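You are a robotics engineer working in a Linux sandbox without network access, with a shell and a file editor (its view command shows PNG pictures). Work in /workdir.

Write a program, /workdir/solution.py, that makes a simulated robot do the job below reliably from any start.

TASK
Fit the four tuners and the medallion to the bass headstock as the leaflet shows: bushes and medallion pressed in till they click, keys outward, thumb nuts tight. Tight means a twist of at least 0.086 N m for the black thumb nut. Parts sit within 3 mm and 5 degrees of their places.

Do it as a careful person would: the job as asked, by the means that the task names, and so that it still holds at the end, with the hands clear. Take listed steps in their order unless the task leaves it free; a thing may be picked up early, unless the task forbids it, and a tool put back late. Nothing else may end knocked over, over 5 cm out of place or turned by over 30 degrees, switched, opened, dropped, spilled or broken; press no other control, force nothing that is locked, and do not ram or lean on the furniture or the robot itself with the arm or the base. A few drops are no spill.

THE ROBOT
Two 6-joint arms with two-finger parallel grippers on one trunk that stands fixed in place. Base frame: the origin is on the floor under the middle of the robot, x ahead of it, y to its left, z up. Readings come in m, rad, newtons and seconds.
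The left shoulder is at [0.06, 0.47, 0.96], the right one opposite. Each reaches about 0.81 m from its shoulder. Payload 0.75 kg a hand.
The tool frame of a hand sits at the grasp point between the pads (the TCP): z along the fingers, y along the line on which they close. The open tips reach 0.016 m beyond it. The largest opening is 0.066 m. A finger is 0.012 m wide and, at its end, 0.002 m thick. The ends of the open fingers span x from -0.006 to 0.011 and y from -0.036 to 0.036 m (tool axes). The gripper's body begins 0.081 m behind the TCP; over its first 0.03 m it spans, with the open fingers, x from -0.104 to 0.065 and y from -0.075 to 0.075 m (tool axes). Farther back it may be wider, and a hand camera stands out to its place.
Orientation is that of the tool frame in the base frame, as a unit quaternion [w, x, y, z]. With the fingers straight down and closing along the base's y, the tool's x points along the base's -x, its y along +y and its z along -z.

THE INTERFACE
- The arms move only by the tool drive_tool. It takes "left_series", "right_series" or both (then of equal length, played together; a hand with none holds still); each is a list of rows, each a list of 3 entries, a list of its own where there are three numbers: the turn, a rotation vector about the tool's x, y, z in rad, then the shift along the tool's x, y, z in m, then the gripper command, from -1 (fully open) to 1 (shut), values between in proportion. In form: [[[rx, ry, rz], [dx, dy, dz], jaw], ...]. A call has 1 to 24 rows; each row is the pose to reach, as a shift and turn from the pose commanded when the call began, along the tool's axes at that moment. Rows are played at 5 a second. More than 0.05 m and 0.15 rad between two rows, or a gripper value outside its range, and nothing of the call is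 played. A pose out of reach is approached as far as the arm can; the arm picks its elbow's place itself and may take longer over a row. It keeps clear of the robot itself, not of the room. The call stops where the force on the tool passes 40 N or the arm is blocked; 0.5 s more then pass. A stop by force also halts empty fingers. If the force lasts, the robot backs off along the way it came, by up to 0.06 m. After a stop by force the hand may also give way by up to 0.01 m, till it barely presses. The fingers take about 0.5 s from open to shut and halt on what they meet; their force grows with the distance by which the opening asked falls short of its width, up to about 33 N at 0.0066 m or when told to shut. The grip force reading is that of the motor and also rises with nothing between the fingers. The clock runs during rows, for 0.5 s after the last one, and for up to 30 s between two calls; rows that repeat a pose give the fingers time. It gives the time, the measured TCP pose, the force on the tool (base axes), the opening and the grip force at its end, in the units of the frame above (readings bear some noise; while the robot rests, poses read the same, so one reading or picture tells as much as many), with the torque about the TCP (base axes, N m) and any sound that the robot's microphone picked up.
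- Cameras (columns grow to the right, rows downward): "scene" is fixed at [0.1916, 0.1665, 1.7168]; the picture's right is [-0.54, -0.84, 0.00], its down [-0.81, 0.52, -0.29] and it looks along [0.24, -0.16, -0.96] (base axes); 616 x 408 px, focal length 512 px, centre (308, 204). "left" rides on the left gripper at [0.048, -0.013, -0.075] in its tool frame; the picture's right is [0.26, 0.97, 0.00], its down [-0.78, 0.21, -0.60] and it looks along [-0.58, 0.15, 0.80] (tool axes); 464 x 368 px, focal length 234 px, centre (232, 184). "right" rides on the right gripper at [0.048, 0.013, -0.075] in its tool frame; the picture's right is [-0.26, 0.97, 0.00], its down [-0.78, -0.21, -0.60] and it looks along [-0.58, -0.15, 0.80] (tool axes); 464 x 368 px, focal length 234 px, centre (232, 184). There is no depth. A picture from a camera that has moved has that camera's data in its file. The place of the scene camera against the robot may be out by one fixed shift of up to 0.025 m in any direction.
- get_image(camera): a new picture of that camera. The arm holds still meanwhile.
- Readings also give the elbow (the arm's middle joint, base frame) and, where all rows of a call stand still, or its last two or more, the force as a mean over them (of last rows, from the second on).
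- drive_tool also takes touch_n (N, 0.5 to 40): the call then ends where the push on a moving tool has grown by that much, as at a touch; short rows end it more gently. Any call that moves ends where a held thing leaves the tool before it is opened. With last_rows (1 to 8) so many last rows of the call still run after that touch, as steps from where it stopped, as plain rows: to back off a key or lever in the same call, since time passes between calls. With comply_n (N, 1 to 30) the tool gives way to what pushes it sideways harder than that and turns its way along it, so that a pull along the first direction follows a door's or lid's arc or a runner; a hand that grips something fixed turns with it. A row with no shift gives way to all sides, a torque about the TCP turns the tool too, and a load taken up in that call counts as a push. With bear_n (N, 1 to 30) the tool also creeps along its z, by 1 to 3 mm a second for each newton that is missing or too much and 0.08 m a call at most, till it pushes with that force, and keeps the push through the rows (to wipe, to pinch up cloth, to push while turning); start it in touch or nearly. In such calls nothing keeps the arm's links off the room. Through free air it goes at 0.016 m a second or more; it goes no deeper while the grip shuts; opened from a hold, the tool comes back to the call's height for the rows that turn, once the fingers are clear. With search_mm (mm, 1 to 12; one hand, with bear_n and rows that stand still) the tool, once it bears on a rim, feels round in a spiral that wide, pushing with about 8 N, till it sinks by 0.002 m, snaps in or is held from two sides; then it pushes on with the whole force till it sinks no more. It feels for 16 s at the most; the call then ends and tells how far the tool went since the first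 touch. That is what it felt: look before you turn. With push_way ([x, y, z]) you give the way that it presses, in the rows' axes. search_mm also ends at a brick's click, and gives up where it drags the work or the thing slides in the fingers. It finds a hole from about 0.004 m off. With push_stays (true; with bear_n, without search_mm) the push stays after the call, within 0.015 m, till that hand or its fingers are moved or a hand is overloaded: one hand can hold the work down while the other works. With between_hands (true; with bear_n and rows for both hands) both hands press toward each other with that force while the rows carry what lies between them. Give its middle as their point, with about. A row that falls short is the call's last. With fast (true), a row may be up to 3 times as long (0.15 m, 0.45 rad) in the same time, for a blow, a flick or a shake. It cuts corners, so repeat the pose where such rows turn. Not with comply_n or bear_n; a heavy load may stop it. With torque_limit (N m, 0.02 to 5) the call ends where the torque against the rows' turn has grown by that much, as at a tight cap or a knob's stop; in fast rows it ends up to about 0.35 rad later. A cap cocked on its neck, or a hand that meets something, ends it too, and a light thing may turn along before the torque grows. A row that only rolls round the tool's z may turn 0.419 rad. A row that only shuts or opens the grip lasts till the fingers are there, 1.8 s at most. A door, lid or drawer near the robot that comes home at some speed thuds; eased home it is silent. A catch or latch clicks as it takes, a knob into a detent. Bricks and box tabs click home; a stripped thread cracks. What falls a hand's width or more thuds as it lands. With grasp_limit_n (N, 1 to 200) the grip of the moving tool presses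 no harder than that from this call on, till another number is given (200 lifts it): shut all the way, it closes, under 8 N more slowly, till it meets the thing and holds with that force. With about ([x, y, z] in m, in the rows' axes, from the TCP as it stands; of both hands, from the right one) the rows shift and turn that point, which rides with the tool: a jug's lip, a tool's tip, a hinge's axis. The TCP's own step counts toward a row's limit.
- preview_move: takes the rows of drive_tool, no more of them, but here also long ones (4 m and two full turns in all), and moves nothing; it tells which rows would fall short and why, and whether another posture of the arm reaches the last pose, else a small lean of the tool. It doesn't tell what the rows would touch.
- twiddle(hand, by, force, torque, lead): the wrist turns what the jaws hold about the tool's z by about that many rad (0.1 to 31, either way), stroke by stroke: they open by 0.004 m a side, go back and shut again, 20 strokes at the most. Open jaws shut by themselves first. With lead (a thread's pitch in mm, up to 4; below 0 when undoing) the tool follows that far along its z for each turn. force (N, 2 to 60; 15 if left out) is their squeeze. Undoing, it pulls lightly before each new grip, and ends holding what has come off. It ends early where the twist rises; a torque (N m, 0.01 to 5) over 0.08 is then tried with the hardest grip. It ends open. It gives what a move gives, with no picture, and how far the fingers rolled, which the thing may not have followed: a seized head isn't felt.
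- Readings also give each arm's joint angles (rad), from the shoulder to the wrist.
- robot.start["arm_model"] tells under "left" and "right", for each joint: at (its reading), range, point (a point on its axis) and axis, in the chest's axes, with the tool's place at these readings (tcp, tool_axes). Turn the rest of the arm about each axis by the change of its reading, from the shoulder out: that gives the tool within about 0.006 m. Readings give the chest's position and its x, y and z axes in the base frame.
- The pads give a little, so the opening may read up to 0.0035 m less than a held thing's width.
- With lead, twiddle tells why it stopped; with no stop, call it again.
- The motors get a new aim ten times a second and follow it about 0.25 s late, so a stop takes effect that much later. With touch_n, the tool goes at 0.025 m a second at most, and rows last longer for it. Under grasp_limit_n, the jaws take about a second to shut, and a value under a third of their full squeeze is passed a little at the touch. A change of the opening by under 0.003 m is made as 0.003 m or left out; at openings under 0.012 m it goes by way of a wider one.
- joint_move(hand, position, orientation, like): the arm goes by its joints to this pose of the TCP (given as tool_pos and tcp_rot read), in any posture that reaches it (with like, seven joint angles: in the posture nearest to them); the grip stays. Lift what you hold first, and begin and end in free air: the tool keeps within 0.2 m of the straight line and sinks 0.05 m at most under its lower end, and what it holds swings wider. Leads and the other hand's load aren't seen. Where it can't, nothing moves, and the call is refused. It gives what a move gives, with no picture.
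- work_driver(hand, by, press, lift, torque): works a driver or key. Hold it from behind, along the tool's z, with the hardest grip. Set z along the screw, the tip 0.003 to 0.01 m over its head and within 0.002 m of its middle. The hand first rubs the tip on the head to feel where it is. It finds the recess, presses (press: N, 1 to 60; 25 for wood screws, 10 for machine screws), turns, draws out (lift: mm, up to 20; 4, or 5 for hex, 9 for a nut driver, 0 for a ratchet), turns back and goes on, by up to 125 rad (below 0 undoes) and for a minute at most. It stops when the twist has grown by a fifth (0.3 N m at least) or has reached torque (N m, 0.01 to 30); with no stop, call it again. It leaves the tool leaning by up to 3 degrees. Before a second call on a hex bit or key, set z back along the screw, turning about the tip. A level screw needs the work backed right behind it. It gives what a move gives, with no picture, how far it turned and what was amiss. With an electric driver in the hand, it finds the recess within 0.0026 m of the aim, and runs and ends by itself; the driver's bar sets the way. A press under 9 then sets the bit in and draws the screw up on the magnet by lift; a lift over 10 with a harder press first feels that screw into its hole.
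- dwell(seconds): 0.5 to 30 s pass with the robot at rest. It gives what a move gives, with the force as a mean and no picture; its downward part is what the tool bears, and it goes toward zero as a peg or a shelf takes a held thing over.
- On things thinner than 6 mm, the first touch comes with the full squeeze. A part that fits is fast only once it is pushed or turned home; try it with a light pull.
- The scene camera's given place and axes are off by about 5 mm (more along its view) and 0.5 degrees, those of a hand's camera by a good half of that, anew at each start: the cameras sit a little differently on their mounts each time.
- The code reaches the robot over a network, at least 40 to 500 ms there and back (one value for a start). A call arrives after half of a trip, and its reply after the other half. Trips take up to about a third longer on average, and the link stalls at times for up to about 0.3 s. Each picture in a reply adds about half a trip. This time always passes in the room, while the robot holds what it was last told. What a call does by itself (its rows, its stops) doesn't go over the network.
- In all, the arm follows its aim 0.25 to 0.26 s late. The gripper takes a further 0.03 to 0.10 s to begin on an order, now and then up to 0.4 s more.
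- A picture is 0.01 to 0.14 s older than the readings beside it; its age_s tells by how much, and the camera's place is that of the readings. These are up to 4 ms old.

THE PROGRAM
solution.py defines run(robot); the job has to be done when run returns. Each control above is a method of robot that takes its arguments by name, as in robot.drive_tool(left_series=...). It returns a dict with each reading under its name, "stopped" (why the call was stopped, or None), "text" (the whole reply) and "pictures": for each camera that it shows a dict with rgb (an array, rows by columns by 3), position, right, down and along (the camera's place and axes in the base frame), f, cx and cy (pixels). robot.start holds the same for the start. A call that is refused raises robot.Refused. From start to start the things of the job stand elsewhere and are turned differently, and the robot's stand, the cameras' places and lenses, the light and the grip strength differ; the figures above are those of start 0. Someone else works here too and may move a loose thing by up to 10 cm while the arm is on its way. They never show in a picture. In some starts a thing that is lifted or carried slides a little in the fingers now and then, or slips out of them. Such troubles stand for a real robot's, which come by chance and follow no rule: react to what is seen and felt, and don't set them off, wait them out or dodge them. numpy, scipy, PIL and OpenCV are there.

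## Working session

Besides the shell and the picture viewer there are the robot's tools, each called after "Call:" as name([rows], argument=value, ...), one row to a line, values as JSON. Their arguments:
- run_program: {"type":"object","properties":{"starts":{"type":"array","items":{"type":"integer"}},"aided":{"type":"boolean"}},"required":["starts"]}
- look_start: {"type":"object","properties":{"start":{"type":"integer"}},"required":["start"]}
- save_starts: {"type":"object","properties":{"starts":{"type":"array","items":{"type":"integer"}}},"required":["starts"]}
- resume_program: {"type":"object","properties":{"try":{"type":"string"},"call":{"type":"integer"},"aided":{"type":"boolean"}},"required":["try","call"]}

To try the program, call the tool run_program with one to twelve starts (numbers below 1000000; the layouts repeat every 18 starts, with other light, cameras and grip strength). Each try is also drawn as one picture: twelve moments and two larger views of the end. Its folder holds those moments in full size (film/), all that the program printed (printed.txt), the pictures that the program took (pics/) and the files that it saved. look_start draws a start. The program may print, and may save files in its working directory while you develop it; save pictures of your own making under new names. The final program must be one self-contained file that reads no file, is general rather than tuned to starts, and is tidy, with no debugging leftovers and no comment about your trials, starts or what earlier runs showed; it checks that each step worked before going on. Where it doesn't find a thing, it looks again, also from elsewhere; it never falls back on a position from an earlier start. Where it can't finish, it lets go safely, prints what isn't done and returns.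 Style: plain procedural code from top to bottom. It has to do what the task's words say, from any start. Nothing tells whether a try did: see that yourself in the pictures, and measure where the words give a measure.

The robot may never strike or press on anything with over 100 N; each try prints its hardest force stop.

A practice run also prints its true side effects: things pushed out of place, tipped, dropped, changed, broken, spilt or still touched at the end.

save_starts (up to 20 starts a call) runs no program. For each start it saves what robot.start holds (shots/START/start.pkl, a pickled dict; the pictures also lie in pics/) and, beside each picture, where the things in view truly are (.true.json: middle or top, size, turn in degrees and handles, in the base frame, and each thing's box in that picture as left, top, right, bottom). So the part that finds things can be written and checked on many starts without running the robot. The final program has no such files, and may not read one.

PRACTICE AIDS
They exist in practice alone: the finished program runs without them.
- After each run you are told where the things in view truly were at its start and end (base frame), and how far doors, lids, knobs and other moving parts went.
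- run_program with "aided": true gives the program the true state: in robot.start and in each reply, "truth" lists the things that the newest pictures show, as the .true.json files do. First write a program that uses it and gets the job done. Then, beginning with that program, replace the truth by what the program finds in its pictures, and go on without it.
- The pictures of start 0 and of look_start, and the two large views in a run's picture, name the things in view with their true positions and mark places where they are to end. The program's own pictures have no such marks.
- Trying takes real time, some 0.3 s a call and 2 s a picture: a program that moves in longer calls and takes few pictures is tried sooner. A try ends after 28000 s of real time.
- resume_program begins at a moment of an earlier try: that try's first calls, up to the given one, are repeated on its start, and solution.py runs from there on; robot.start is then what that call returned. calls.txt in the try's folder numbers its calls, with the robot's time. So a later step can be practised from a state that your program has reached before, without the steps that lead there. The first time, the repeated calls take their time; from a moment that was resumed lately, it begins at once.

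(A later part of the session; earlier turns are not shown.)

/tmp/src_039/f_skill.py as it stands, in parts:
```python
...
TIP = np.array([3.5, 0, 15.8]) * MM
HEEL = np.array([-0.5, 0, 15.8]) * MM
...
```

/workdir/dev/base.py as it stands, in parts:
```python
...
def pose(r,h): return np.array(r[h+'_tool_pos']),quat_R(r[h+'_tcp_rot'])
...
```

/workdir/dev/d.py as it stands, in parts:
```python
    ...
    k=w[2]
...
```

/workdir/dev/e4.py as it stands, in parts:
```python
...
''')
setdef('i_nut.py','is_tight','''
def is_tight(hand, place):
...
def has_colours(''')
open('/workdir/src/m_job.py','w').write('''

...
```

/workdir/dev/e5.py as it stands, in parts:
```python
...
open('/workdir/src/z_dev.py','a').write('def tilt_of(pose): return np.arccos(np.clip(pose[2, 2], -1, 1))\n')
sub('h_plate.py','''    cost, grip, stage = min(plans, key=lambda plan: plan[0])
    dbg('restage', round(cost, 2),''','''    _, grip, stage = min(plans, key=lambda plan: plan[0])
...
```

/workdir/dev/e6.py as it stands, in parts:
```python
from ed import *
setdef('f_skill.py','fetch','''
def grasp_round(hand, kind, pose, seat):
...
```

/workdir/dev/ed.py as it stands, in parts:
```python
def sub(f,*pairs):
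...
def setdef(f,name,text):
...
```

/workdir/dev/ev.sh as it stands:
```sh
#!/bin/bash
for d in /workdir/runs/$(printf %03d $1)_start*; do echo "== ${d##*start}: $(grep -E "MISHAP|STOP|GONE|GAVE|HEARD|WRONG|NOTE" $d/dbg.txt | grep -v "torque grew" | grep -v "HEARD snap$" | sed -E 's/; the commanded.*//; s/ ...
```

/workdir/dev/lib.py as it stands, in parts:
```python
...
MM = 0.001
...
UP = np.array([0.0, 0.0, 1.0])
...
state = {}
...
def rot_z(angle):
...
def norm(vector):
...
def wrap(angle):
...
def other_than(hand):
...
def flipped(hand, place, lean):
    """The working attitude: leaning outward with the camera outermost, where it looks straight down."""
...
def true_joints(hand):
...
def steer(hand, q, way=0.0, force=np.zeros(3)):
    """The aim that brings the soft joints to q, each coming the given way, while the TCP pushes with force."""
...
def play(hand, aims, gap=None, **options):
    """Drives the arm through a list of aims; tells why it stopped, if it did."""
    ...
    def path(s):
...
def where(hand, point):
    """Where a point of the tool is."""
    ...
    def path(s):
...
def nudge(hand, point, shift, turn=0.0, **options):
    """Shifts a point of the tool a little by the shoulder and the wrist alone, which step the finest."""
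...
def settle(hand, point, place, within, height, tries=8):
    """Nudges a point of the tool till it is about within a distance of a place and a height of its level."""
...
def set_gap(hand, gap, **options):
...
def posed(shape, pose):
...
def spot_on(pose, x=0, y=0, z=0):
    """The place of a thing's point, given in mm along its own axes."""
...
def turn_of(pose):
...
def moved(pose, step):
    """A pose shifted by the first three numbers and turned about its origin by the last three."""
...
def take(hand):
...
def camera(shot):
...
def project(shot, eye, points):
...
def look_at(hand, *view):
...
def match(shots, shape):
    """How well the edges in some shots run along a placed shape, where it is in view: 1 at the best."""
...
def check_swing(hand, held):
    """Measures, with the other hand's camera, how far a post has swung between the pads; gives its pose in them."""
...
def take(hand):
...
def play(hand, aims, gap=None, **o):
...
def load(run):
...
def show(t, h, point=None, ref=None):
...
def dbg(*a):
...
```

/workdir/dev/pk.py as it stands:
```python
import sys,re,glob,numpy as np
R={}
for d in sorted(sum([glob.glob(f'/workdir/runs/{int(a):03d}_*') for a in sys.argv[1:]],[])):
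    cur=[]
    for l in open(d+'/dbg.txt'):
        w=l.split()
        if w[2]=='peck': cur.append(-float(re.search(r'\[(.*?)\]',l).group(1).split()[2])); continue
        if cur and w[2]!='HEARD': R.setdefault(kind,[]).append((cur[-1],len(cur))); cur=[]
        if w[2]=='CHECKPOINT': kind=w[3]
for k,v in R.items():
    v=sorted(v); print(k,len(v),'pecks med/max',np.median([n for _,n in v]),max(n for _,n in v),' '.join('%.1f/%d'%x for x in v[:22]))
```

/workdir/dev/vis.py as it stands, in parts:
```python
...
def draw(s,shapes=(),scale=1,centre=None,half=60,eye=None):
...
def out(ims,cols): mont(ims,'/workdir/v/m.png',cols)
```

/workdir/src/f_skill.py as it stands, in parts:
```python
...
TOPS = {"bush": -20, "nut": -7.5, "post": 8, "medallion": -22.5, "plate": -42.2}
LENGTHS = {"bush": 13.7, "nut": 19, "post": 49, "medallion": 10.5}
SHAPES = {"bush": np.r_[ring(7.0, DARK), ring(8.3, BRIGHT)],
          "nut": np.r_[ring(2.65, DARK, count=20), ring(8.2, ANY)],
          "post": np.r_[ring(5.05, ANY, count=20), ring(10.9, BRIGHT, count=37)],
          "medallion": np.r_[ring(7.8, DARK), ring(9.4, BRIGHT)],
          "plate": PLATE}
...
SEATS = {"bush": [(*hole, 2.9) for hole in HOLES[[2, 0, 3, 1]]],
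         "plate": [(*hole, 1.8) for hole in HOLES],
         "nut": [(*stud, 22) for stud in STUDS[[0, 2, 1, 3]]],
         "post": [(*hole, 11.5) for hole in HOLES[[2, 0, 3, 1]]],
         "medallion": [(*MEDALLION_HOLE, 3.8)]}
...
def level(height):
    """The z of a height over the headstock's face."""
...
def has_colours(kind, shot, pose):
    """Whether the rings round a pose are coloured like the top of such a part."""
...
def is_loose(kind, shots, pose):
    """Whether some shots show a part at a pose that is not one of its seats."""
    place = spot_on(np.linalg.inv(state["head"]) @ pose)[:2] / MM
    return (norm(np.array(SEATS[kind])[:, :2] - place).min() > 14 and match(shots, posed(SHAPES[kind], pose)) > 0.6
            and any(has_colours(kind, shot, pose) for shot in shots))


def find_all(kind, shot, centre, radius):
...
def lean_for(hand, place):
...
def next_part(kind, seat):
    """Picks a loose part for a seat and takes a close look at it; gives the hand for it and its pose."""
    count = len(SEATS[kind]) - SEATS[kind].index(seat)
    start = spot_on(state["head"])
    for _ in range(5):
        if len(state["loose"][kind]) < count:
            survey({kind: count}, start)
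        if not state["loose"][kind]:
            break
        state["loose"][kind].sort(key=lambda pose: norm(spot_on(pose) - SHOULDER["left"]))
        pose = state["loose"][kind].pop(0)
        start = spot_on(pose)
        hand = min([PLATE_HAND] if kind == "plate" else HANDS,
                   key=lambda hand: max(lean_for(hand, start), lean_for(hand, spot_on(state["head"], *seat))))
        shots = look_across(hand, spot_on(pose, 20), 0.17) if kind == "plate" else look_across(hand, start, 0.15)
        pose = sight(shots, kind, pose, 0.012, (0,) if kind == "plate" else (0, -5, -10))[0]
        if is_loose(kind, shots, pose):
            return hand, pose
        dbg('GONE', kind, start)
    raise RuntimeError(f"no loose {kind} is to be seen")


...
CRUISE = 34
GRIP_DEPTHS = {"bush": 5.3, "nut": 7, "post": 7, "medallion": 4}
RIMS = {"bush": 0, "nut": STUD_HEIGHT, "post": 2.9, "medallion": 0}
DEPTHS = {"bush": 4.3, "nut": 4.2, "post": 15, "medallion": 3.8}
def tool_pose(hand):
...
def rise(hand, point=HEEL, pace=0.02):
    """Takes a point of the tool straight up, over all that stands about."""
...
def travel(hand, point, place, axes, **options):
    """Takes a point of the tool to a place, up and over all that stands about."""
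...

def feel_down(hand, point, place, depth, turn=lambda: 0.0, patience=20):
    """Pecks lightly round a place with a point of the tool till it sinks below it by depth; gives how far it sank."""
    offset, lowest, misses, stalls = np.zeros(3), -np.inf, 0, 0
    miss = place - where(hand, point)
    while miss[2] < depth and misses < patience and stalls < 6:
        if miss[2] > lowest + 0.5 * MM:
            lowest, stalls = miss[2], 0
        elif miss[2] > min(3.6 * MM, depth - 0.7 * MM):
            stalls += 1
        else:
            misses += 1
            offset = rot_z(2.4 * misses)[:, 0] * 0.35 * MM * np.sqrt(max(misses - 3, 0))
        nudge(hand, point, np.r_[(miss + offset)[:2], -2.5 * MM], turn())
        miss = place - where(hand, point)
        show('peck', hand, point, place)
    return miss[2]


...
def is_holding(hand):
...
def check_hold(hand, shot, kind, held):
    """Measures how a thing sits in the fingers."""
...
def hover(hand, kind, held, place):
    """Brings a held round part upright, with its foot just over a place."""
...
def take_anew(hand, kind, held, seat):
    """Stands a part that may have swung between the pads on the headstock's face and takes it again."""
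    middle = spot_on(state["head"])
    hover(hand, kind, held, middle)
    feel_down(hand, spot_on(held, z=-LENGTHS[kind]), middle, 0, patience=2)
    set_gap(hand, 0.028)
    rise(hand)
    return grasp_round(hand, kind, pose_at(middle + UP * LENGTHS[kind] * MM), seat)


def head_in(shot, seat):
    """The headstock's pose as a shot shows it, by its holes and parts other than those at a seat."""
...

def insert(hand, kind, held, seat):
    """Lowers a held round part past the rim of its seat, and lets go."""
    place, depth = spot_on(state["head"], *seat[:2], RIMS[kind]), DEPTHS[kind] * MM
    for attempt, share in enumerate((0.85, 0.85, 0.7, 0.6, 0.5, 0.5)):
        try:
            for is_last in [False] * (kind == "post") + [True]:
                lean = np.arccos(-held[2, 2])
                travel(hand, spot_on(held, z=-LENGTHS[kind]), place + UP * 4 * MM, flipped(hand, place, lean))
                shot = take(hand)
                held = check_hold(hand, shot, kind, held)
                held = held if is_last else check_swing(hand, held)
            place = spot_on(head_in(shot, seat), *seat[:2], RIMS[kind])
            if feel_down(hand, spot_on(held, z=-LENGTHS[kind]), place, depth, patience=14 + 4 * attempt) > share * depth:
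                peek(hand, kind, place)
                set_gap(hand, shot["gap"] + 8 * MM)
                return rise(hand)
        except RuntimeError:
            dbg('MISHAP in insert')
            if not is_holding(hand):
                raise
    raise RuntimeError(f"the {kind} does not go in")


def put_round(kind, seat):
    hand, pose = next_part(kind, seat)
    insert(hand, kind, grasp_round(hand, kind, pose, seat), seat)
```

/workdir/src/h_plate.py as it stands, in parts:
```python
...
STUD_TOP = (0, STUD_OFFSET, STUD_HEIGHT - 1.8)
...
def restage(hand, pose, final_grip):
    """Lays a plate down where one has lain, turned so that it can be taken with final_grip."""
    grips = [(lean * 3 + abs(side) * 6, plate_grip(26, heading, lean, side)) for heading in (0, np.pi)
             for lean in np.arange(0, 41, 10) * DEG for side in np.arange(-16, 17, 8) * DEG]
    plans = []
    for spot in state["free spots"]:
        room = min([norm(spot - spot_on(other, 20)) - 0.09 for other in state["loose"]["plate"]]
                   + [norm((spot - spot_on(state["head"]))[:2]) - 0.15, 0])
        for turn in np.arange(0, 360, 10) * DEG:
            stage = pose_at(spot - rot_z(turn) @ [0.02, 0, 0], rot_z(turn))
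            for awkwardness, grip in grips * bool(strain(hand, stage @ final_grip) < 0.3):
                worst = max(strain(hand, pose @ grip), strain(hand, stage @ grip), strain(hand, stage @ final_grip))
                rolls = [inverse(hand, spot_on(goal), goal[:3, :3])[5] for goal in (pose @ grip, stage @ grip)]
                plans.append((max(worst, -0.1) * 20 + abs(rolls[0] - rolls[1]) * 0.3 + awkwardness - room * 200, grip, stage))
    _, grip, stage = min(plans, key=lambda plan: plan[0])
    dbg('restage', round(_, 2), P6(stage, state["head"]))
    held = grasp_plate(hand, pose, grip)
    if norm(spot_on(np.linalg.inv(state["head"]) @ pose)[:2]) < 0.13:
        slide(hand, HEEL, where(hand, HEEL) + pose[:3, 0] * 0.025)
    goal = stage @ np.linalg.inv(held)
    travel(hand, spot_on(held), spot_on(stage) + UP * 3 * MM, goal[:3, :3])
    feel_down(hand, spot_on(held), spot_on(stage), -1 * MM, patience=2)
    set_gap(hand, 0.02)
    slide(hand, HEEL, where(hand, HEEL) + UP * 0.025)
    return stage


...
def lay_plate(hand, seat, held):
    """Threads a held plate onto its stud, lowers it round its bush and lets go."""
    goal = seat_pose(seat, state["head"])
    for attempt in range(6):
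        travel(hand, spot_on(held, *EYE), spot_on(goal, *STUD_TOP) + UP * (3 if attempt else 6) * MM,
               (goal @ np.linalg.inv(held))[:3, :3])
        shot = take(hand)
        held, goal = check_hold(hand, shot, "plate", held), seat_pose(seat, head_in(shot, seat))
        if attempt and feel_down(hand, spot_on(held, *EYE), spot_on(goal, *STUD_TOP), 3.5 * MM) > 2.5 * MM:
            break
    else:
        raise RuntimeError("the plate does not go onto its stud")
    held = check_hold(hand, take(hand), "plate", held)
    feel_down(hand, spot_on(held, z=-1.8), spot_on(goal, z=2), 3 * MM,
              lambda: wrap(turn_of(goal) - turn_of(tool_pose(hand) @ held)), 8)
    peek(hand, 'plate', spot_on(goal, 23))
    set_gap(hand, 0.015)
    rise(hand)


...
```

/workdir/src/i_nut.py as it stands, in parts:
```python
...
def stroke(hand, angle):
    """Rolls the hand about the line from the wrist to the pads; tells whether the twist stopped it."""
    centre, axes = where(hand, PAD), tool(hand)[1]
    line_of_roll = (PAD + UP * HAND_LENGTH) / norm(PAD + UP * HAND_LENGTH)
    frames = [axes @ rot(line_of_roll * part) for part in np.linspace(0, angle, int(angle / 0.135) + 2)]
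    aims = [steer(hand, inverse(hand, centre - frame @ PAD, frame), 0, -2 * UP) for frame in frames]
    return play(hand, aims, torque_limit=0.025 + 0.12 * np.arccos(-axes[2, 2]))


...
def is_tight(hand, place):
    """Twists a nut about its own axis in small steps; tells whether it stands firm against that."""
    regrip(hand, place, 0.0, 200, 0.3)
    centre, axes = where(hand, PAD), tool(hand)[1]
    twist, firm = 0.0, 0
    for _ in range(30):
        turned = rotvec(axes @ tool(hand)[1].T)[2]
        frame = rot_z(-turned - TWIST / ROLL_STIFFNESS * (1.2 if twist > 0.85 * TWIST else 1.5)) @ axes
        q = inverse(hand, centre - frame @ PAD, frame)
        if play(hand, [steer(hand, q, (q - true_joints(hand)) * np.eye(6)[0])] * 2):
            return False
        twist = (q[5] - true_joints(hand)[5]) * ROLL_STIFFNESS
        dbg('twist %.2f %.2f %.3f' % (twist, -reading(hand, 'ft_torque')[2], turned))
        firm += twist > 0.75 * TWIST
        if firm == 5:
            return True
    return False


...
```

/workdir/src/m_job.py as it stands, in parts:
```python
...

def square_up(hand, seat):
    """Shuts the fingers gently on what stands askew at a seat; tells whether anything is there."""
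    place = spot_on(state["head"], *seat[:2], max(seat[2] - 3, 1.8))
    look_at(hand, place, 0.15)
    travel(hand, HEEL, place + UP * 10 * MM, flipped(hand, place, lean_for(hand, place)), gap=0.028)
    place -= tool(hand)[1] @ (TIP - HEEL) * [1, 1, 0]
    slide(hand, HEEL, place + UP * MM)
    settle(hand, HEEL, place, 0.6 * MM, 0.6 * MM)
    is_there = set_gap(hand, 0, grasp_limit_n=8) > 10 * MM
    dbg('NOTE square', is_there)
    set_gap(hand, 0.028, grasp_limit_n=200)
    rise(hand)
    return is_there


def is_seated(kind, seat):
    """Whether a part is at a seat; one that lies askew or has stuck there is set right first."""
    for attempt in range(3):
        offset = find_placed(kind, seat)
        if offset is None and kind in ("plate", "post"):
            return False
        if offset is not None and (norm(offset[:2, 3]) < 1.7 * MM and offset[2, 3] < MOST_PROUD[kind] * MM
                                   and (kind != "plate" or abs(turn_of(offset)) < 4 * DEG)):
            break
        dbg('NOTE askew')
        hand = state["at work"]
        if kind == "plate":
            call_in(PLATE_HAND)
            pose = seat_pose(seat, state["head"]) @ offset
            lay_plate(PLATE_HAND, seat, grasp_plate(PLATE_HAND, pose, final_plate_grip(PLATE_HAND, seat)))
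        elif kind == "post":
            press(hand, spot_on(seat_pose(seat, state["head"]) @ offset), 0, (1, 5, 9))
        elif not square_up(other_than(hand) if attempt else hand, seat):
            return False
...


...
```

```bash
cd /workdir && cat > dev/e8.py <<'E'
from ed import *
setdef('f_skill.py','feel_down','''
def feel_down(hand, point, place, depth, patience, force=1.5, turn=lambda: 0.0):
    """Pecks round a place with a point of the tool till it sinks below it by depth; gives how far it sank."""
    lowest, misses = -np.inf, 0
    miss = place - where(hand, point)
    while miss[2] < depth and misses < patience:
        if miss[2] > lowest + 0.7 * MM:
            lowest, misses = miss[2], max(misses - 1, 0) * (miss[2] > -MM)
            step, push = -2.5 * MM * UP, 0
        else:
            misses += 1
            radius = 0.35 * MM * np.sqrt(max(misses - 3, 0)) * (miss[2] < 3.6 * MM)
            step, push = rot_z(2.4 * misses)[:, 0] * radius - 0.7 * MM * UP, min(0.7 + misses, force)
        nudge(hand, point, miss * [1, 1, 0] + step, turn(), push=push)
        miss = place - where(hand, point)
        show('peck', hand, point, place)
    return miss[2]
''')
setdef('f_skill.py','insert','''
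def insert(hand, kind, held, seat):
    """Lowers a held round part past the rim of its seat, and lets go."""
    place, depth = spot_on(state["head"], *seat[:2], RIMS[kind]), DEPTHS[kind] * MM
    for attempt, share in enumerate((0.85, 0.8, 0.8, 0.75, 0.7, 0.6, 0.5)):
        try:
            if kind == "post":
                hover(hand, kind, held, place)
                held = check_swing(hand, check_hold(hand, take(hand), kind, held))
            elif kind == "bush" and attempt:
                held = take_anew(hand, kind, held, seat)
            hover(hand, kind, held, place)
            shot = take(hand)
            held, place = check_hold(hand, shot, kind, held), spot_on(head_in(shot, seat), *seat[:2], RIMS[kind])
            sunk = feel_down(hand, spot_on(held, z=-LENGTHS[kind]), place, depth, 10 + 3 * attempt, PUSHES[kind])
            askew = norm((where(hand, spot_on(check_hold(hand, take(hand), kind, held))) - place)[:2])
            dbg('askew %.1f' % (askew / MM))
            if sunk > share * depth and askew < 0.12 * LENGTHS[kind] * MM / share:
                set_gap(hand, shot["gap"] + 8 * MM)
                return rise(hand)
        except RuntimeError:
            dbg('MISHAP in insert')
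            if not is_holding(hand):
                raise
    raise RuntimeError(f"the {kind} does not go in")
''')
sub('f_skill.py','GRIP_DEPTHS = {"bush": 5.3, "nut": 7, "post": 7, "medallion": 4}','GRIP_DEPTHS = {"bush": 4.9, "nut": 7, "post": 7, "medallion": 4}\nPUSHES = {"bush": 6, "nut": 2.5, "post": 3, "medallion": 2.5}',
'''        if is_loose(kind, shots, pose):
            return hand, pose
''','''        if is_loose(kind, shots, pose):
            return hand, moved(pose, np.r_[UP * np.clip(level(TOPS[kind]) - pose[2, 3], -3 * MM, 3 * MM) / 2, 0, 0, 0])
''','''    return (norm(np.array(SEATS[kind])[:, :2] - place).min() > 14 and match(shots, posed(SHAPES[kind], pose)) > 0.6
            and any(has_colours(kind, shot, pose) for shot in shots))
''','''    return (norm(np.array(SEATS[kind])[:, :2] - place).min() > 14
            and match(shots, posed(SHAPES[kind], pose)) > (0.5 if kind == "nut" else 0.6)
            and any(has_colours(kind, shot, pose) for shot in shots))
''','middle, 0, patience=2)','middle, 0, 2)')
sub('h_plate.py','-1 * MM, patience=2)','-1 * MM, 2)','spot_on(goal, *STUD_TOP), 3.5 * MM) >','spot_on(goal, *STUD_TOP), 3.5 * MM, 20) >',
'''3 * MM,
              lambda: wrap(turn_of(goal) - turn_of(tool_pose(hand) @ held)), 8)''','''3 * MM, 7,
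              turn=lambda: wrap(turn_of(goal) - turn_of(tool_pose(hand) @ held)))''')
sub('i_nut.py','''        if play(hand, [steer(hand, q, (q - true_joints(hand)) * np.eye(6)[0])] * 2):
''','''        if turned > 0.6 or play(hand, [steer(hand, q, (q - true_joints(hand)) * np.eye(6)[0])] * 2):
''','''    return play(hand, aims, torque_limit=0.025 + 0.12 * np.arccos(-axes[2, 2]))''','''    return "torque" in str(play(hand, aims, torque_limit=0.025 + 0.12 * np.arccos(-axes[2, 2])))''')
setdef('m_job.py','square_up','''
def square_up(hand, seat):
    """Shuts the fingers gently on what stands askew at a seat; tells whether anything is there."""
    place, point = spot_on(state["head"], *seat[:2], max(seat[2] - 3, 3.3)), (TIP + HEEL) / 2
    look_at(hand, place, 0.15)
    travel(hand, point, place + UP * 2 * MM, flipped(hand, place, lean_for(hand, place)), gap=0.028)
    settle(hand, point, place, 0.6 * MM, 0.6 * MM)
    is_there = set_gap(hand, 0, grasp_limit_n=8) > 10 * MM
    dbg('NOTE square', is_there)
    set_gap(hand, 0.028, grasp_limit_n=200)
    rise(hand)
    return is_there
''')
sub('m_job.py','square_up(other_than(hand) if attempt else hand, seat)','square_up(other_than(hand), seat)')
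E
cd dev; python e8.py; cd ..; python dev/final.py; ./build.sh < dev/full.py; grep -h "plate" runs/039_*/dbg.txt | grep -c FETCH; for d in runs/039_start{3,9,10,11,12} runs/041_start1; do grep -B1 "FETCH plate" $d/dbg.txt | grep sight3 | sed -E 's/.*\[ *([^ ]+) +([^ ]+) +([^ ]+) .*/\3/' | tr '\n' ' '; echo -n '| '; done
```

```text
unused local is_seated {'attempt'}
unused {'run'} lines 1418 long [1139]
42
0.5 0.3 1. 2.4 | -0.8 -0.8 -0.8 -1. | -1.1 -0.7 -2.2 -0.6 | 0.9 0.3 1.1 0.7 | -0.9 -1.2 -0.3 -0.7 0.9 | -0.1 -0.1 1.2 0.8 | 
```

```bash
cd /workdir && cat > dev/e9.py <<'E'
from ed import *
sub('f_skill.py','askew < 0.12 * LENGTHS[kind] * MM / share:','(kind != "bush" or askew < 1.3 * MM / share):')
sub('m_job.py','''    for attempt in range(3):
        offset''','''    for _ in range(3):
        offset''')
E
cd dev; python e9.py; cd ..; python dev/final.py; ./build.sh < dev/full.py
```

```text
unused {'run'} lines 1418 long [1139]
```

Call:
run_program(starts=[17,18,20,22,23,24,25,26], aided=true)

```text
start 17: the program ran to its end; ended at 2638 s after 1451 calls; force stops 0; side effects: none; picture: runs/046_start17/film.png
truly, at the start (base frame, m): tuner plate middle [0.469, 0.22, 0.746], turned -76.0 degrees; geared string post middle [0.441, -0.069, 0.769], turned -90.0 degrees; tuner plate middle [0.468, 0.348, 0.746], turned -73.0 degrees; geared string post middle [0.441, -0.123, 0.769], turned -90.0 degrees; tuner plate middle [0.581, 0.215, 0.746], turned -95.0 degrees; geared string post middle [0.441, -0.177, 0.769], turned -90.0 degrees; tuner plate middle [0.704, 0.24, 0.746], turned -69.0 degrees; geared string post middle [0.441, -0.231, 0.769], turned -90.0 degrees; brass bush middle [0.365, 0.165, 0.757], turned -96.0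 degrees; black thumb nut middle [0.361, -0.07, 0.766], turned -90.0 degrees; brass bush middle [0.361, 0.13, 0.757], turned -90.0 degrees; black thumb nut middle [0.361, -0.12, 0.766], turned -90.0 degrees; brass bush middle [0.361, 0.08, 0.757], turned -90.0 degrees; black thumb nut middle [0.361, -0.17, 0.766], turned -90.0 degrees; brass bush middle [0.361, 0.03, 0.757], turned -90.0 degrees; black thumb nut middle [0.361, -0.22, 0.766], turned -90.0 degrees
truly, at the end (base frame, m): tuner plate middle [0.578, 0.018, 0.79], turned 89.0 degrees; geared string post middle [0.512, 0.108, 0.772], turned -71.0 degrees; tuner plate middle [0.578, 0.087, 0.79], turned 90.0 degrees; geared string post middle [0.554, 0.088, 0.772], turned -78.0 degrees; tuner plate middle [0.487, 0.109, 0.79], turned -90.0 degrees; geared string post middle [0.512, 0.038, 0.772], turned -80.0 degrees; tuner plate middle [0.488, 0.039, 0.79], turned -90.0 degrees; geared string post middle [0.554, 0.018, 0.772], turned -75.0 degrees; black thumb nut middle [0.554, 0.111, 0.796], turned -117.0 degrees; black thumb nut middle [0.512, 0.085, 0.796], turned -77.0 degrees; black thumb nut middle [0.554, 0.041, 0.796], turned -93.0 degrees; brass bush middle [0.554, 0.018, 0.78], turned -79.0 degrees; black thumb nut middle [0.512, 0.015, 0.796], turned -95.0 degrees; round blue medallion middle [0.533, -0.024, 0.783], turned -101.0 degrees; red jumper middle [0.461, 0.484, 0.748], turned -78.0 degrees; steel pole piece middle [0.371, 0.513, 0.755], turned -90.0 degrees
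The four tuners and the medallion are fitted.

start 18: the program ran to its end; ended at 2192 s after 1396 calls; force stops 0; side effects: none; picture: runs/046_start18/film.png
truly, at the start (base frame, m): tuner plate middle [0.455, 0.162, 0.746], turned -78.0 degrees; geared string post middle [0.441, -0.069, 0.769], turned -90.0 degrees; tuner plate middle [0.424, 0.283, 0.746], turned -104.0 degrees; geared string post middle [0.441, -0.123, 0.769], turned -90.0 degrees; tuner plate middle [0.573, 0.181, 0.746], turned -75.0 degrees; geared string post middle [0.441, -0.177, 0.769], turned -90.0 degrees; tuner plate middle [0.565, 0.317, 0.746], turned -90.0 degrees; geared string post middle [0.441, -0.231, 0.769], turned -90.0 degrees; brass bush middle [0.361, 0.18, 0.757], turned -90.0 degrees; black thumb nut middle [0.361, -0.07, 0.766], turned -90.0 degrees; brass bush middle [0.371, 0.114, 0.757], turned -92.0 degrees; black thumb nut middle [0.361, -0.12, 0.766], turned -90.0 degrees; brass bush middle [0.35, 0.067, 0.757], turned -94.0 degrees; black thumb nut middle [0.361, -0.17, 0.766], turned -90.0 degrees; brass bush middle [0.361, 0.03, 0.757], turned -90.0 degrees; black thumb nut middle [0.361, -0.22, 0.766], turned -90.0 degrees
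truly, at the end (base frame, m): tuner plate middle [0.578, 0.018, 0.79], turned 90.0 degrees; geared string post middle [0.512, 0.108, 0.772], turned -74.0 degrees; tuner plate middle [0.578, 0.088, 0.79], turned 90.0 degrees; tuner plate middle [0.488, 0.039, 0.79], turned -91.0 degrees; geared string post middle [0.512, 0.038, 0.772], turned -79.0 degrees; tuner plate middle [0.487, 0.109, 0.79], turned -90.0 degrees; geared string post middle [0.554, 0.018, 0.772], turned -59.0 degrees; black thumb nut middle [0.554, 0.111, 0.796], turned -78.0 degrees; black thumb nut middle [0.512, 0.085, 0.796], turned -63.0 degrees; black thumb nut middle [0.554, 0.041, 0.796], turned -63.0 degrees; brass bush middle [0.554, 0.018, 0.78], turned -75.0 degrees; black thumb nut middle [0.512, 0.015, 0.796], turned -108.0 degrees; red jumper middle [0.461, 0.484, 0.748], turned -78.0 degrees; black wound coil middle [0.527, 0.478, 0.746], turned -94.0 degrees; cream wound coil middle [0.587, 0.478, 0.746], turned -87.0 degrees
Trouble with a plate: stopped in row 4 (left hand): the held thing left the tool; the commanded pose is now the measured one
Trouble with a post: stopped in row 5 (right hand): the held thing left the tool; the commanded pose is now the measured one
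The four tuners and the medallion are fitted.

start 20: the program ran to its end; ended at 2818 s after 1533 calls; force stops 0; side effects: none; picture: runs/046_start20/film.png
truly, at the start (base frame, m): tuner plate middle [0.46, 0.117, 0.746], turned -120.0 degrees; geared string post middle [0.441, -0.069, 0.769], turned -90.0 degrees; tuner plate middle [0.453, 0.282, 0.746], turned -59.0 degrees; geared string post middle [0.441, -0.123, 0.769], turned -90.0 degrees; tuner plate middle [0.574, 0.203, 0.746], turned -89.0 degrees; geared string post middle [0.441, -0.177, 0.769], turned -90.0 degrees; tuner plate middle [0.614, 0.334, 0.746], turned -62.0 degrees; geared string post middle [0.441, -0.231, 0.769], turned -90.0 degrees; brass bush middle [0.361, 0.18, 0.757], turned -90.0 degrees; black thumb nut middle [0.361, -0.07, 0.766], turned -90.0 degrees; brass bush middle [0.354, 0.115, 0.757], turned -93.0 degrees; black thumb nut middle [0.361, -0.12, 0.766], turned -90.0 degrees; brass bush middle [0.361, 0.08, 0.757], turned -90.0 degrees; black thumb nut middle [0.361, -0.17, 0.766], turned -90.0 degrees; brass bush middle [0.361, 0.03, 0.757], turned -90.0 degrees; black thumb nut middle [0.361, -0.22, 0.766], turned -90.0 degrees
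truly, at the end (base frame, m): tuner plate middle [0.578, 0.018, 0.79], turned 90.0 degrees; geared string post middle [0.512, 0.108, 0.772], turned -76.0 degrees; tuner plate middle [0.578, 0.087, 0.79], turned 90.0 degrees; geared string post middle [0.554, 0.088, 0.772], turned -86.0 degrees; tuner plate middle [0.488, 0.039, 0.79], turned -90.0 degrees; geared string post middle [0.512, 0.038, 0.772], turned -80.0 degrees; tuner plate middle [0.488, 0.108, 0.79], turned -90.0 degrees; geared string post middle [0.554, 0.018, 0.772], turned -87.0 degrees; black thumb nut middle [0.554, 0.111, 0.796], turned -78.0 degrees; black thumb nut middle [0.512, 0.085, 0.796], turned -79.0 degrees; black thumb nut middle [0.554, 0.041, 0.796], turned -75.0 degrees; brass bush middle [0.554, 0.018, 0.78], turned -83.0 degrees; black thumb nut middle [0.512, 0.015, 0.796], turned -103.0 degrees; round blue medallion middle [0.533, -0.024, 0.783], turned -102.0 degrees; red jumper middle [0.461, 0.484, 0.748], turned -78.0 degrees; black wound coil middle [0.527, 0.478, 0.746], turned -94.0 degrees
The four tuners and the medallion are fitted.

start 22: the program ran to its end; ended at 2552 s after 1377 calls; force stops 0; side effects: none; picture: runs/046_start22/film.png
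truly, at the start (base frame, m): tuner plate middle [0.46, 0.17, 0.746], turned -61.0 degrees; geared string post middle [0.441, -0.069, 0.769], turned -90.0 degrees; tuner plate middle [0.473, 0.305, 0.746], turned -94.0 degrees; geared string post middle [0.441, -0.123, 0.769], turned -90.0 degrees; tuner plate middle [0.576, 0.202, 0.746], turned -76.0 degrees; geared string post middle [0.441, -0.177, 0.769], turned -90.0 degrees; tuner plate middle [0.614, 0.349, 0.746], turned -57.0 degrees; geared string post middle [0.441, -0.231, 0.769], turned -90.0 degrees; brass bush middle [0.349, 0.189, 0.757], turned -89.0 degrees; black thumb nut middle [0.361, -0.07, 0.766], turned -90.0 degrees; brass bush middle [0.361, 0.13, 0.757], turned -90.0 degrees; black thumb nut middle [0.361, -0.12, 0.766], turned -90.0 degrees; brass bush middle [0.365, 0.096, 0.757], turned -93.0 degrees; black thumb nut middle [0.361, -0.17, 0.766], turned -90.0 degrees; brass bush middle [0.361, 0.03, 0.757], turned -90.0 degrees; black thumb nut middle [0.361, -0.22, 0.766], turned -90.0 degrees
truly, at the end (base frame, m): tuner plate middle [0.578, 0.018, 0.79], turned 89.0 degrees; geared string post middle [0.512, 0.108, 0.772], turned -76.0 degrees; tuner plate middle [0.578, 0.087, 0.79], turned 90.0 degrees; geared string post middle [0.554, 0.088, 0.772], turned -53.0 degrees; tuner plate middle [0.488, 0.038, 0.79], turned -90.0 degrees; geared string post middle [0.512, 0.038, 0.772], turned -80.0 degrees; tuner plate middle [0.488, 0.108, 0.79], turned -90.0 degrees; geared string post middle [0.554, 0.018, 0.772], turned -78.0 degrees; black thumb nut middle [0.554, 0.111, 0.796], turned -63.0 degrees; black thumb nut middle [0.512, 0.085, 0.796], turned -63.0 degrees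; black thumb nut middle [0.554, 0.041, 0.796], turned -78.0 degrees; brass bush middle [0.554, 0.018, 0.78], turned -79.0 degrees; black thumb nut middle [0.512, 0.015, 0.796], turned -82.0 degrees; red jumper middle [0.461, 0.484, 0.748], turned -78.0 degrees; black wound coil middle [0.527, 0.478, 0.746], turned -94.0 degrees; cream wound coil middle [0.587, 0.478, 0.746], turned -87.0 degrees
The four tuners and the medallion are fitted.

start 23: the program ran to its end; ended at 3090 s after 1370 calls; force stops 0; side effects: none; picture: runs/046_start23/film.png
truly, at the start (base frame, m): tuner plate middle [0.449, 0.16, 0.746], turned -105.0 degrees; geared string post middle [0.441, -0.069, 0.769], turned -90.0 degrees; tuner plate middle [0.372, 0.328, 0.746], turned -75.0 degrees; geared string post middle [0.441, -0.123, 0.769], turned -90.0 degrees; tuner plate middle [0.568, 0.216, 0.746], turned -83.0 degrees; geared string post middle [0.441, -0.177, 0.769], turned -90.0 degrees; tuner plate middle [0.503, 0.332, 0.746], turned -78.0 degrees; geared string post middle [0.441, -0.231, 0.769], turned -90.0 degrees; brass bush middle [0.361, 0.18, 0.757], turned -90.0 degrees; black thumb nut middle [0.361, -0.07, 0.766], turned -90.0 degrees; brass bush middle [0.361, 0.13, 0.757], turned -90.0 degrees; black thumb nut middle [0.361, -0.12, 0.766], turned -90.0 degrees; brass bush middle [0.361, 0.08, 0.757], turned -90.0 degrees; black thumb nut middle [0.361, -0.17, 0.766], turned -90.0 degrees; brass bush middle [0.361, 0.03, 0.757], turned -90.0 degrees; black thumb nut middle [0.361, -0.22, 0.766], turned -90.0 degrees
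truly, at the end (base frame, m): tuner plate middle [0.509, 0.14, 0.746], turned -116.0 degrees; geared string post middle [0.441, -0.069, 0.769], turned -90.0 degrees; tuner plate middle [0.578, 0.088, 0.79], turned 90.0 degrees; geared string post middle [0.441, -0.123, 0.769], turned -90.0 degrees; tuner plate middle [0.488, 0.109, 0.79], turned -90.0 degrees; geared string post middle [0.441, -0.177, 0.769], turned -90.0 degrees; tuner plate middle [0.578, 0.018, 0.79], turned 90.0 degrees; geared string post middle [0.441, -0.231, 0.769], turned -90.0 degrees; black thumb nut middle [0.361, -0.07, 0.766], turned -90.0 degrees; black thumb nut middle [0.361, -0.12, 0.766], turned -90.0 degrees; brass bush middle [0.512, 0.038, 0.78], turned -82.0 degrees; black thumb nut middle [0.361, -0.17, 0.766], turned -90.0 degrees; black thumb nut middle [0.361, -0.22, 0.766], turned -90.0 degrees; round blue medallion middle [0.361, -0.02, 0.757], turned -90.0 degrees; red jumper middle [0.461, 0.484, 0.748], turned -78.0 degrees; black wound coil middle [0.527, 0.478, 0.746], turned -94.0 degrees
Trouble with a plate: no loose plate is to be seen
Trouble with a plate: no loose plate is to be seen
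Trouble with a plate: no loose plate is to be seen
Trouble with a plate: no loose plate is to be seen
Trouble with a plate: no loose plate is to be seen
Trouble with a plate: no loose plate is to be seen
Trouble with a plate: no loose plate is to be seen
Trouble with a plate: no loose plate is to be seen
Trouble with a plate: no loose plate is to be seen
Trouble with a plate: no loose plate is to be seen
Trouble with a plate: no loose plate is to be seen
Trouble with a plate: no loose plate is to be seen
Stopped: a plate could not be fitted. Not fitted: plate, nut, nut, nut, nut, post, post, post, post, medallion.

start 24: the program ran to its end; ended at 2309 s after 1447 calls; force stops 0; side effects: none; picture: runs/046_start24/film.png
truly, at the start (base frame, m): tuner plate middle [0.462, 0.142, 0.746], turned -95.0 degrees; geared string post middle [0.441, -0.069, 0.769], turned -90.0 degrees; tuner plate middle [0.449, 0.309, 0.746], turned -96.0 degrees; geared string post middle [0.441, -0.123, 0.769], turned -90.0 degrees; tuner plate middle [0.578, 0.178, 0.746], turned -77.0 degrees; geared string post middle [0.441, -0.177, 0.769], turned -90.0 degrees; tuner plate middle [0.561, 0.315, 0.746], turned -62.0 degrees; geared string post middle [0.441, -0.231, 0.769], turned -90.0 degrees; brass bush middle [0.352, 0.163, 0.757], turned -88.0 degrees; black thumb nut middle [0.361, -0.07, 0.766], turned -90.0 degrees; brass bush middle [0.362, 0.129, 0.757], turned -84.0 degrees; black thumb nut middle [0.361, -0.12, 0.766], turned -90.0 degrees; brass bush middle [0.361, 0.08, 0.757], turned -90.0 degrees; black thumb nut middle [0.361, -0.17, 0.766], turned -90.0 degrees; brass bush middle [0.361, 0.03, 0.757], turned -90.0 degrees; black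 thumb nut middle [0.361, -0.22, 0.766], turned -90.0 degrees
truly, at the end (base frame, m): tuner plate middle [0.578, 0.017, 0.79], turned 90.0 degrees; geared string post middle [0.512, 0.108, 0.772], turned -74.0 degrees; tuner plate middle [0.578, 0.088, 0.79], turned 90.0 degrees; tuner plate middle [0.488, 0.038, 0.79], turned -90.0 degrees; geared string post middle [0.512, 0.038, 0.772], turned -83.0 degrees; tuner plate middle [0.488, 0.109, 0.79], turned -90.0 degrees; geared string post middle [0.554, 0.018, 0.772], turned -81.0 degrees; black thumb nut middle [0.554, 0.111, 0.796], turned -65.0 degrees; black thumb nut middle [0.512, 0.085, 0.796], turned -64.0 degrees; black thumb nut middle [0.554, 0.041, 0.796], turned -58.0 degrees; brass bush middle [0.554, 0.018, 0.78], turned -77.0 degrees; black thumb nut middle [0.512, 0.015, 0.796], turned -82.0 degrees; round blue medallion middle [0.533, -0.024, 0.783], turned -102.0 degrees
The four tuners and the medallion are fitted.

start 25: the program ran to its end; ended at 2582 s after 1575 calls; force stops 0; side effects: none; picture: runs/046_start25/film.png
truly, at the start (base frame, m): tuner plate middle [0.465, 0.181, 0.746], turned -120.0 degrees; geared string post middle [0.441, -0.069, 0.769], turned -90.0 degrees; tuner plate middle [0.447, 0.325, 0.746], turned -121.0 degrees; geared string post middle [0.441, -0.123, 0.769], turned -90.0 degrees; tuner plate middle [0.573, 0.219, 0.746], turned -92.0 degrees; geared string post middle [0.441, -0.177, 0.769], turned -90.0 degrees; tuner plate middle [0.607, 0.351, 0.746], turned -84.0 degrees; geared string post middle [0.441, -0.231, 0.769], turned -90.0 degrees; brass bush middle [0.352, 0.193, 0.757], turned -78.0 degrees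; black thumb nut middle [0.361, -0.07, 0.766], turned -90.0 degrees; brass bush middle [0.368, 0.143, 0.757], turned -92.0 degrees; black thumb nut middle [0.361, -0.12, 0.766], turned -90.0 degrees; brass bush middle [0.361, 0.08, 0.757], turned -90.0 degrees; black thumb nut middle [0.361, -0.17, 0.766], turned -90.0 degrees; brass bush middle [0.361, 0.03, 0.757], turned -90.0 degrees; black thumb nut middle [0.361, -0.22, 0.766], turned -90.0 degrees
truly, at the end (base frame, m): tuner plate middle [0.578, 0.018, 0.79], turned 89.0 degrees; geared string post middle [0.512, 0.108, 0.772], turned -72.0 degrees; tuner plate middle [0.578, 0.088, 0.79], turned 90.0 degrees; geared string post middle [0.554, 0.088, 0.772], turned -69.0 degrees; tuner plate middle [0.488, 0.038, 0.79], turned -90.0 degrees; geared string post middle [0.512, 0.038, 0.772], turned -82.0 degrees; tuner plate middle [0.488, 0.109, 0.79], turned -90.0 degrees; geared string post middle [0.554, 0.018, 0.772], turned -77.0 degrees; brass bush middle [0.554, 0.018, 0.78], turned -137.0 degrees; black thumb nut middle [0.554, 0.111, 0.796], turned -63.0 degrees; black thumb nut middle [0.512, 0.085, 0.796], turned -64.0 degrees; black thumb nut middle [0.554, 0.041, 0.796], turned -87.0 degrees; black thumb nut middle [0.512, 0.015, 0.796], turned -80.0 degrees; red jumper middle [0.461, 0.484, 0.748], turned -78.0 degrees; black wound coil middle [0.527, 0.478, 0.746], turned -94.0 degrees; cream wound coil middle [0.587, 0.478, 0.746], turned -87.0 degrees
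The four tuners and the medallion are fitted.

start 26: the program ran to its end; ended at 2561 s after 1572 calls; force stops 0; side effects: none; picture: runs/046_start26/film.png
truly, at the start (base frame, m): tuner plate middle [0.454, 0.121, 0.746], turned -86.0 degrees; geared string post middle [0.441, -0.069, 0.769], turned -90.0 degrees; tuner plate middle [0.47, 0.325, 0.746], turned -85.0 degrees; geared string post middle [0.441, -0.123, 0.769], turned -90.0 degrees; tuner plate middle [0.569, 0.184, 0.746], turned -78.0 degrees; geared string post middle [0.441, -0.177, 0.769], turned -90.0 degrees; tuner plate middle [0.58, 0.338, 0.746], turned -94.0 degrees; geared string post middle [0.441, -0.231, 0.769], turned -90.0 degrees; brass bush middle [0.361, 0.18, 0.757], turned -90.0 degrees; black thumb nut middle [0.361, -0.07, 0.766], turned -90.0 degrees; brass bush middle [0.36, 0.115, 0.757], turned -75.0 degrees; black thumb nut middle [0.361, -0.12, 0.766], turned -90.0 degrees; brass bush middle [0.361, 0.08, 0.757], turned -90.0 degrees; black thumb nut middle [0.361, -0.17, 0.766], turned -90.0 degrees; brass bush middle [0.355, 0.015, 0.757], turned -95.0 degrees; black thumb nut middle [0.361, -0.22, 0.766], turned -90.0 degrees
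truly, at the end (base frame, m): tuner plate middle [0.578, 0.018, 0.79], turned 90.0 degrees; geared string post middle [0.512, 0.108, 0.772], turned -71.0 degrees; tuner plate middle [0.578, 0.088, 0.79], turned 90.0 degrees; geared string post middle [0.554, 0.088, 0.772], turned -68.0 degrees; tuner plate middle [0.487, 0.039, 0.79], turned -90.0 degrees; geared string post middle [0.512, 0.038, 0.772], turned -79.0 degrees; tuner plate middle [0.487, 0.109, 0.79], turned -90.0 degrees; geared string post middle [0.554, 0.018, 0.772], turned -75.0 degrees; black thumb nut middle [0.554, 0.111, 0.796], turned -103.0 degrees; black thumb nut middle [0.512, 0.085, 0.796], turned -76.0 degrees; black thumb nut middle [0.554, 0.041, 0.796], turned -87.0 degrees; brass bush middle [0.554, 0.018, 0.78], turned -78.0 degrees; black thumb nut middle [0.512, 0.015, 0.796], turned -93.0 degrees; round blue medallion middle [0.533, -0.024, 0.783], turned -103.0 degrees; black wound coil middle [0.527, 0.478, 0.746], turned -94.0 degrees; cream wound coil middle [0.587, 0.478, 0.746], turned -87.0 degrees
The four tuners and the medallion are fitted.
```

```bash
cd /workdir; dev/ev.sh 46 7; python dev/moved.py 46:23 46:18; python dev/pk.py 46 | cut -c1-170; python dev/d.py 46:23 | grep -E "SURVEY|GONE|FETCH plate|restage" | cut -c1-160 | head
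```

```text
== 17: 532 GONE nut [0.5 0.2 0.78]|539 GONE nut [0.6 0.22 0.78]|1097 STOP row 19 (left): left the tool|
== 18: 371 STOP row 4 (left): left the tool|1207 STOP row 5 (right): left the tool|
== 20: 559 GONE nut [0.49 0.1 0.78]|566 GONE nut [0.47 0.06 0.78]|573 GONE nut [ 0.37 -0.03 0.78]|
== 22: 493 GONE nut [0.49 0.16 0.77]|1187 HEARD pop|
== 23: 123 STOP row 3 (left): left the tool|413 GONE plate [0.48 0.14 0.74]|588 MISHAP no loose plate is to be seen|659 MISHAP no loose plate is to be seen|730 MISHAP no loose plate is to be seen|801 MISHAP no loose plate is to be seen|872 MISHAP no loose plate is to be seen|
== 24: 577 GONE nut [0.49 0.12 0.78]|
== 25: 162 NOTE askew|173 NOTE square False|
== 26: 517 GONE nut [0.47 0.11 0.78]|524 GONE nut [ 0.36 -0.03 0.78]|
46:23 107 bush tuner plate [0.509, 0.14, 0.746] 0 -116.0
46:18 377 plate tuner plate [0.427, 0.158, 0.746] 0 -77.0
bush 35 pecks med/max 6.0 16 -0.6/5 3.9/15 4.3/15 4.3/16 4.3/16 4.4/7 4.4/7 4.4/10 4.4/16 4.6/3 4.6/4 4.7/6 4.8/6 4.8/7 4.9/6 4.9/7 4.9/9 5.0/3 5.0/9 5.1/4 5.3/4 5.3/6
plate 72 pecks med/max 3.0 12 -1.0/1 -0.9/2 -0.8/1 -0.7/1 -0.5/3 -0.2/1 -0.2/2 -0.1/3 -0.1/12 -0.0/2 0.4/2 3.2/3 3.4/4 3.5/2 3.5/7 3.6/1 3.6/6 3.6/8 3.7/1 3.7/3 3.7/3 3.7
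nut 33 pecks med/max 6.0 28 1.7/17 2.4/14 2.5/20 2.5/22 2.6/24 3.0/28 3.7/15 4.2/5 4.6/3 4.6/5 4.8/6 4.8/6 5.0/4 5.1/4 5.2/4 5.2/5 5.2/5 5.2/6 5.5/6 5.7/4 5.8/4 5.8/8
post 42 pecks med/max 11.0 37 0.6/14 0.7/11 0.8/13 0.8/17 0.9/19 1.1/13 1.1/16 1.6/15 1.6/17 1.7/15 1.8/18 2.7/20 2.8/22 3.0/24 14.6/37 15.1/8 15.2/12 15.2/20 15.3/7 15.4
medallion 8 pecks med/max 6.5 17 3.2/17 3.4/17 3.9/3 4.0/3 4.0/7 4.0/8 4.1/6 4.9/5
79 184s SURVEY {'bush': [[-173, -32], [-172, 66], [-172, 16], [-171, 116]], 'plate': [[-60, 90], [-137, 271], [59, 156], [-6, 275]], 'nut': [[-174, -183], [-173
316 533s FETCH plate [-136.5 270.4 -41.8 0 0 -164.9] -0.76
355 606s FETCH plate [-5.5 274.1 -41.7 0 0 -168.1] 0.31
355 606s restage -1.98 [-135.8 265.6 -41.8 0 0 -179]
413 713s GONE plate [0.48 0.14 0.74]
484 896s FETCH plate [59 155.9 -42 0 0 -173] -0.27
```

```bash
cd /workdir && cat > dev/t7.py <<'E'
import sys; sys.path.insert(0,'dev')
from vis import *
L=load('46:23'); ims=[]; c=spot_on(state['head'],-24,77,-38); S=[]
for s in L:
    if s['tag']=='plate' and s['gap']>0.06 and s['n']>1250:
        u=project(s,camera(s),c)
        if 50<u[0]<414 and 30<u[1]<330: S.append(s)
print(len(S))
for s in S[:8]: ims.append(draw(s,(),2,c,75))
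out(ims,4)
E
python dev/t7.py && echo ok
```

```text
10
ok
```

View /workdir/v/m.png

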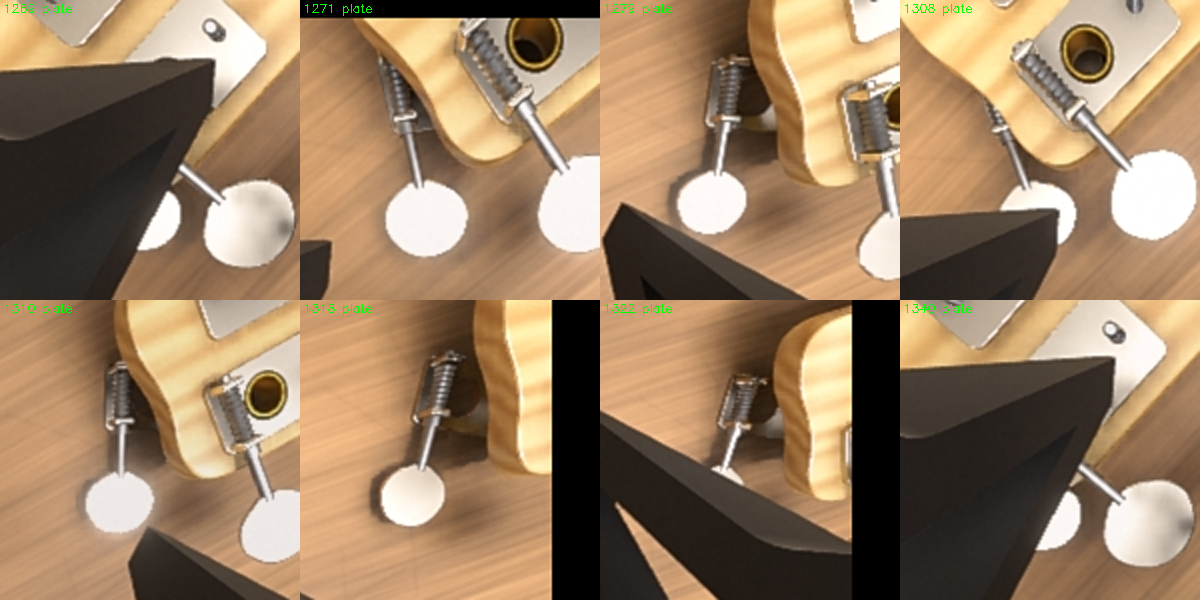

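```bash
cd /workdir && python dev/d.py 46:25 135 260 | cut -c1-200 | head -50; python dev/d.py 46:23 100 130 | cut -c1-200
```

```text
140 246s head [-0.6 0.1]
140 246s sight3 [-0.3 0.1 -0.3 0 0 0] 0.87
140 246s placed 0.87 [0.512, 0.108, 0.781] tilt 0 yaw -76.0
142 248s head [-0.7 0.1]
147 256s over [-0.2 -0.1 1.9] F [0 0 -2] gap 0.0121
148 257s press 1[-0.4 0.1 1.5] 6[-1.5 -0.2 -1.1] 12[-2.5 -0.2 -2] 18[-1.8 -7 -4.5]
155 266s peek [0.434, 0.078, 0.747] tilt 0 yaw -144.0
162 272s head [-0.6 -0.2 0 0 0 0.1]
162 272s sight3 [1.2 -1.8 0.2 0 0 0] 0.58
162 272s placed 0.58 [0.434, 0.078, 0.747] tilt 0 yaw -144.0
162 272s NOTE askew
173 292s NOTE square False
178 301s SURVEY {'bush': [[-172, -33], [-172, 17], [-164, 80], [-98, 18]]}
185 308s sight3 [-0.8 -0.7 -0.9 0 0 0] 0.93
185 308s FETCH bush left lean 18
189 313s sight1 [0.1 0] 0.84
191 317s at [-0.1 0.3 0.2] F [0 -1 0] gap 0.0337
193 318s hold [0.3 0] 0.8 tilt 0.0 gap 0.0164 [0.368, 0.143, 0.757] tilt 0 yaw -92.0
194 321s held [0 0.3 67.9] F [4 0 -1] gap 0.0164
197 325s hold [-0.1 -0.1] 0.79 tilt 0.1 gap 0.0164 [0.511, 0.109, 0.795] tilt 0 yaw -84.0
197 325s head [0 0.4]
198 326s peck 4.1 2.2 1.9 -0.9 -2 -4 -4.9
205 335s hold [0.1 0.2 0 0 0 0.1] 0.81 tilt 1.0 gap 0.0164 [0.512, 0.108, 0.787] tilt 1 yaw -85.0
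205 335s askew 0.3
214 345s head [-0.5 0.1 0 0 0 0.1]
214 345s sight3 [-0.7 0.5 -0.3 0 0 0] 0.87
214 345s placed 0.87 [0.512, 0.108, 0.781] tilt 0 yaw -85.0
216 347s head [-0.7 -0.3 0 0 0 0.1]
225 360s over [0 -0.3 1.8] F [0 0 -2] gap 0.013
226 362s press 1[-0.1 -0.3 0.9] 6[-1.1 0 -0.9]
228 365s HEARD snap
228 365s press 12[-1.6 -0.1 -2.4]
232 369s peek [0.512, 0.108, 0.78] tilt 0 yaw -85.0
232 369s CHECKPOINT bush
239 376s sight3 [-0.7 -1 -1.1 0 0 0] 0.93
239 376s FETCH bush left lean 18
243 381s sight1 [0.1 0.1] 0.85
245 385s at [-0.5 0.1 0] F [-4 -1 0] gap 0.0335
247 386s hold [0.5 -0.3] 0.85 tilt 0.0 gap 0.0166 [0.362, 0.08, 0.757] tilt 0 yaw -90.0
248 389s held [0.5 0.6 68.2] F [4 0 -2] gap 0.0166
251 393s hold [0 0 0 0 0 0.1] 0.87 tilt 0.4 gap 0.0166 [0.553, 0.089, 0.796] tilt 0 yaw -75.0
251 393s head [0.1 0.2 -0.1 0 0 0]
252 395s peck -0.1 -3.9 -5
255 398s hold [0 0.1 0 0 0 0.1] 0.85 tilt 0.5 gap 0.0166 [0.554, 0.088, 0.787] tilt 2 yaw -75.0
255 398s askew 0.5
100 219s peck -2.5 -6.2
102 221s hold [-0.1 0] 0.78 tilt 0.4 gap 0.0163 [0.512, 0.108, 0.786] tilt 0 yaw -86.0
102 221s askew 0.7
111 232s head [0.2 0.4 0 0 0 0.1]
111 232s sight3 [-0.5 0.4 0.2 0 0 0] 0.78
111 232s placed 0.78 [0.512, 0.108, 0.781] tilt 0 yaw -86.0
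113 234s head [0 0.1 0 0 0 0.1]
116 240s over [0.1 0.1 2.2] F [8 0 -2] gap 0.0129
117 242s press 1[-1.2 0 0] 6[-1.3 0.1 -0.4] 12[-1.5 0.3 -0.8]
120 247s HEARD snap
120 247s press 18[-1.5 0 -2.1]
123 252s STOP stopped in row 3 (left hand): the held thing left the tool
126 254s peek [0.512, 0.108, 0.78] tilt 0 yaw -79.0
126 254s CHECKPOINT bush
```

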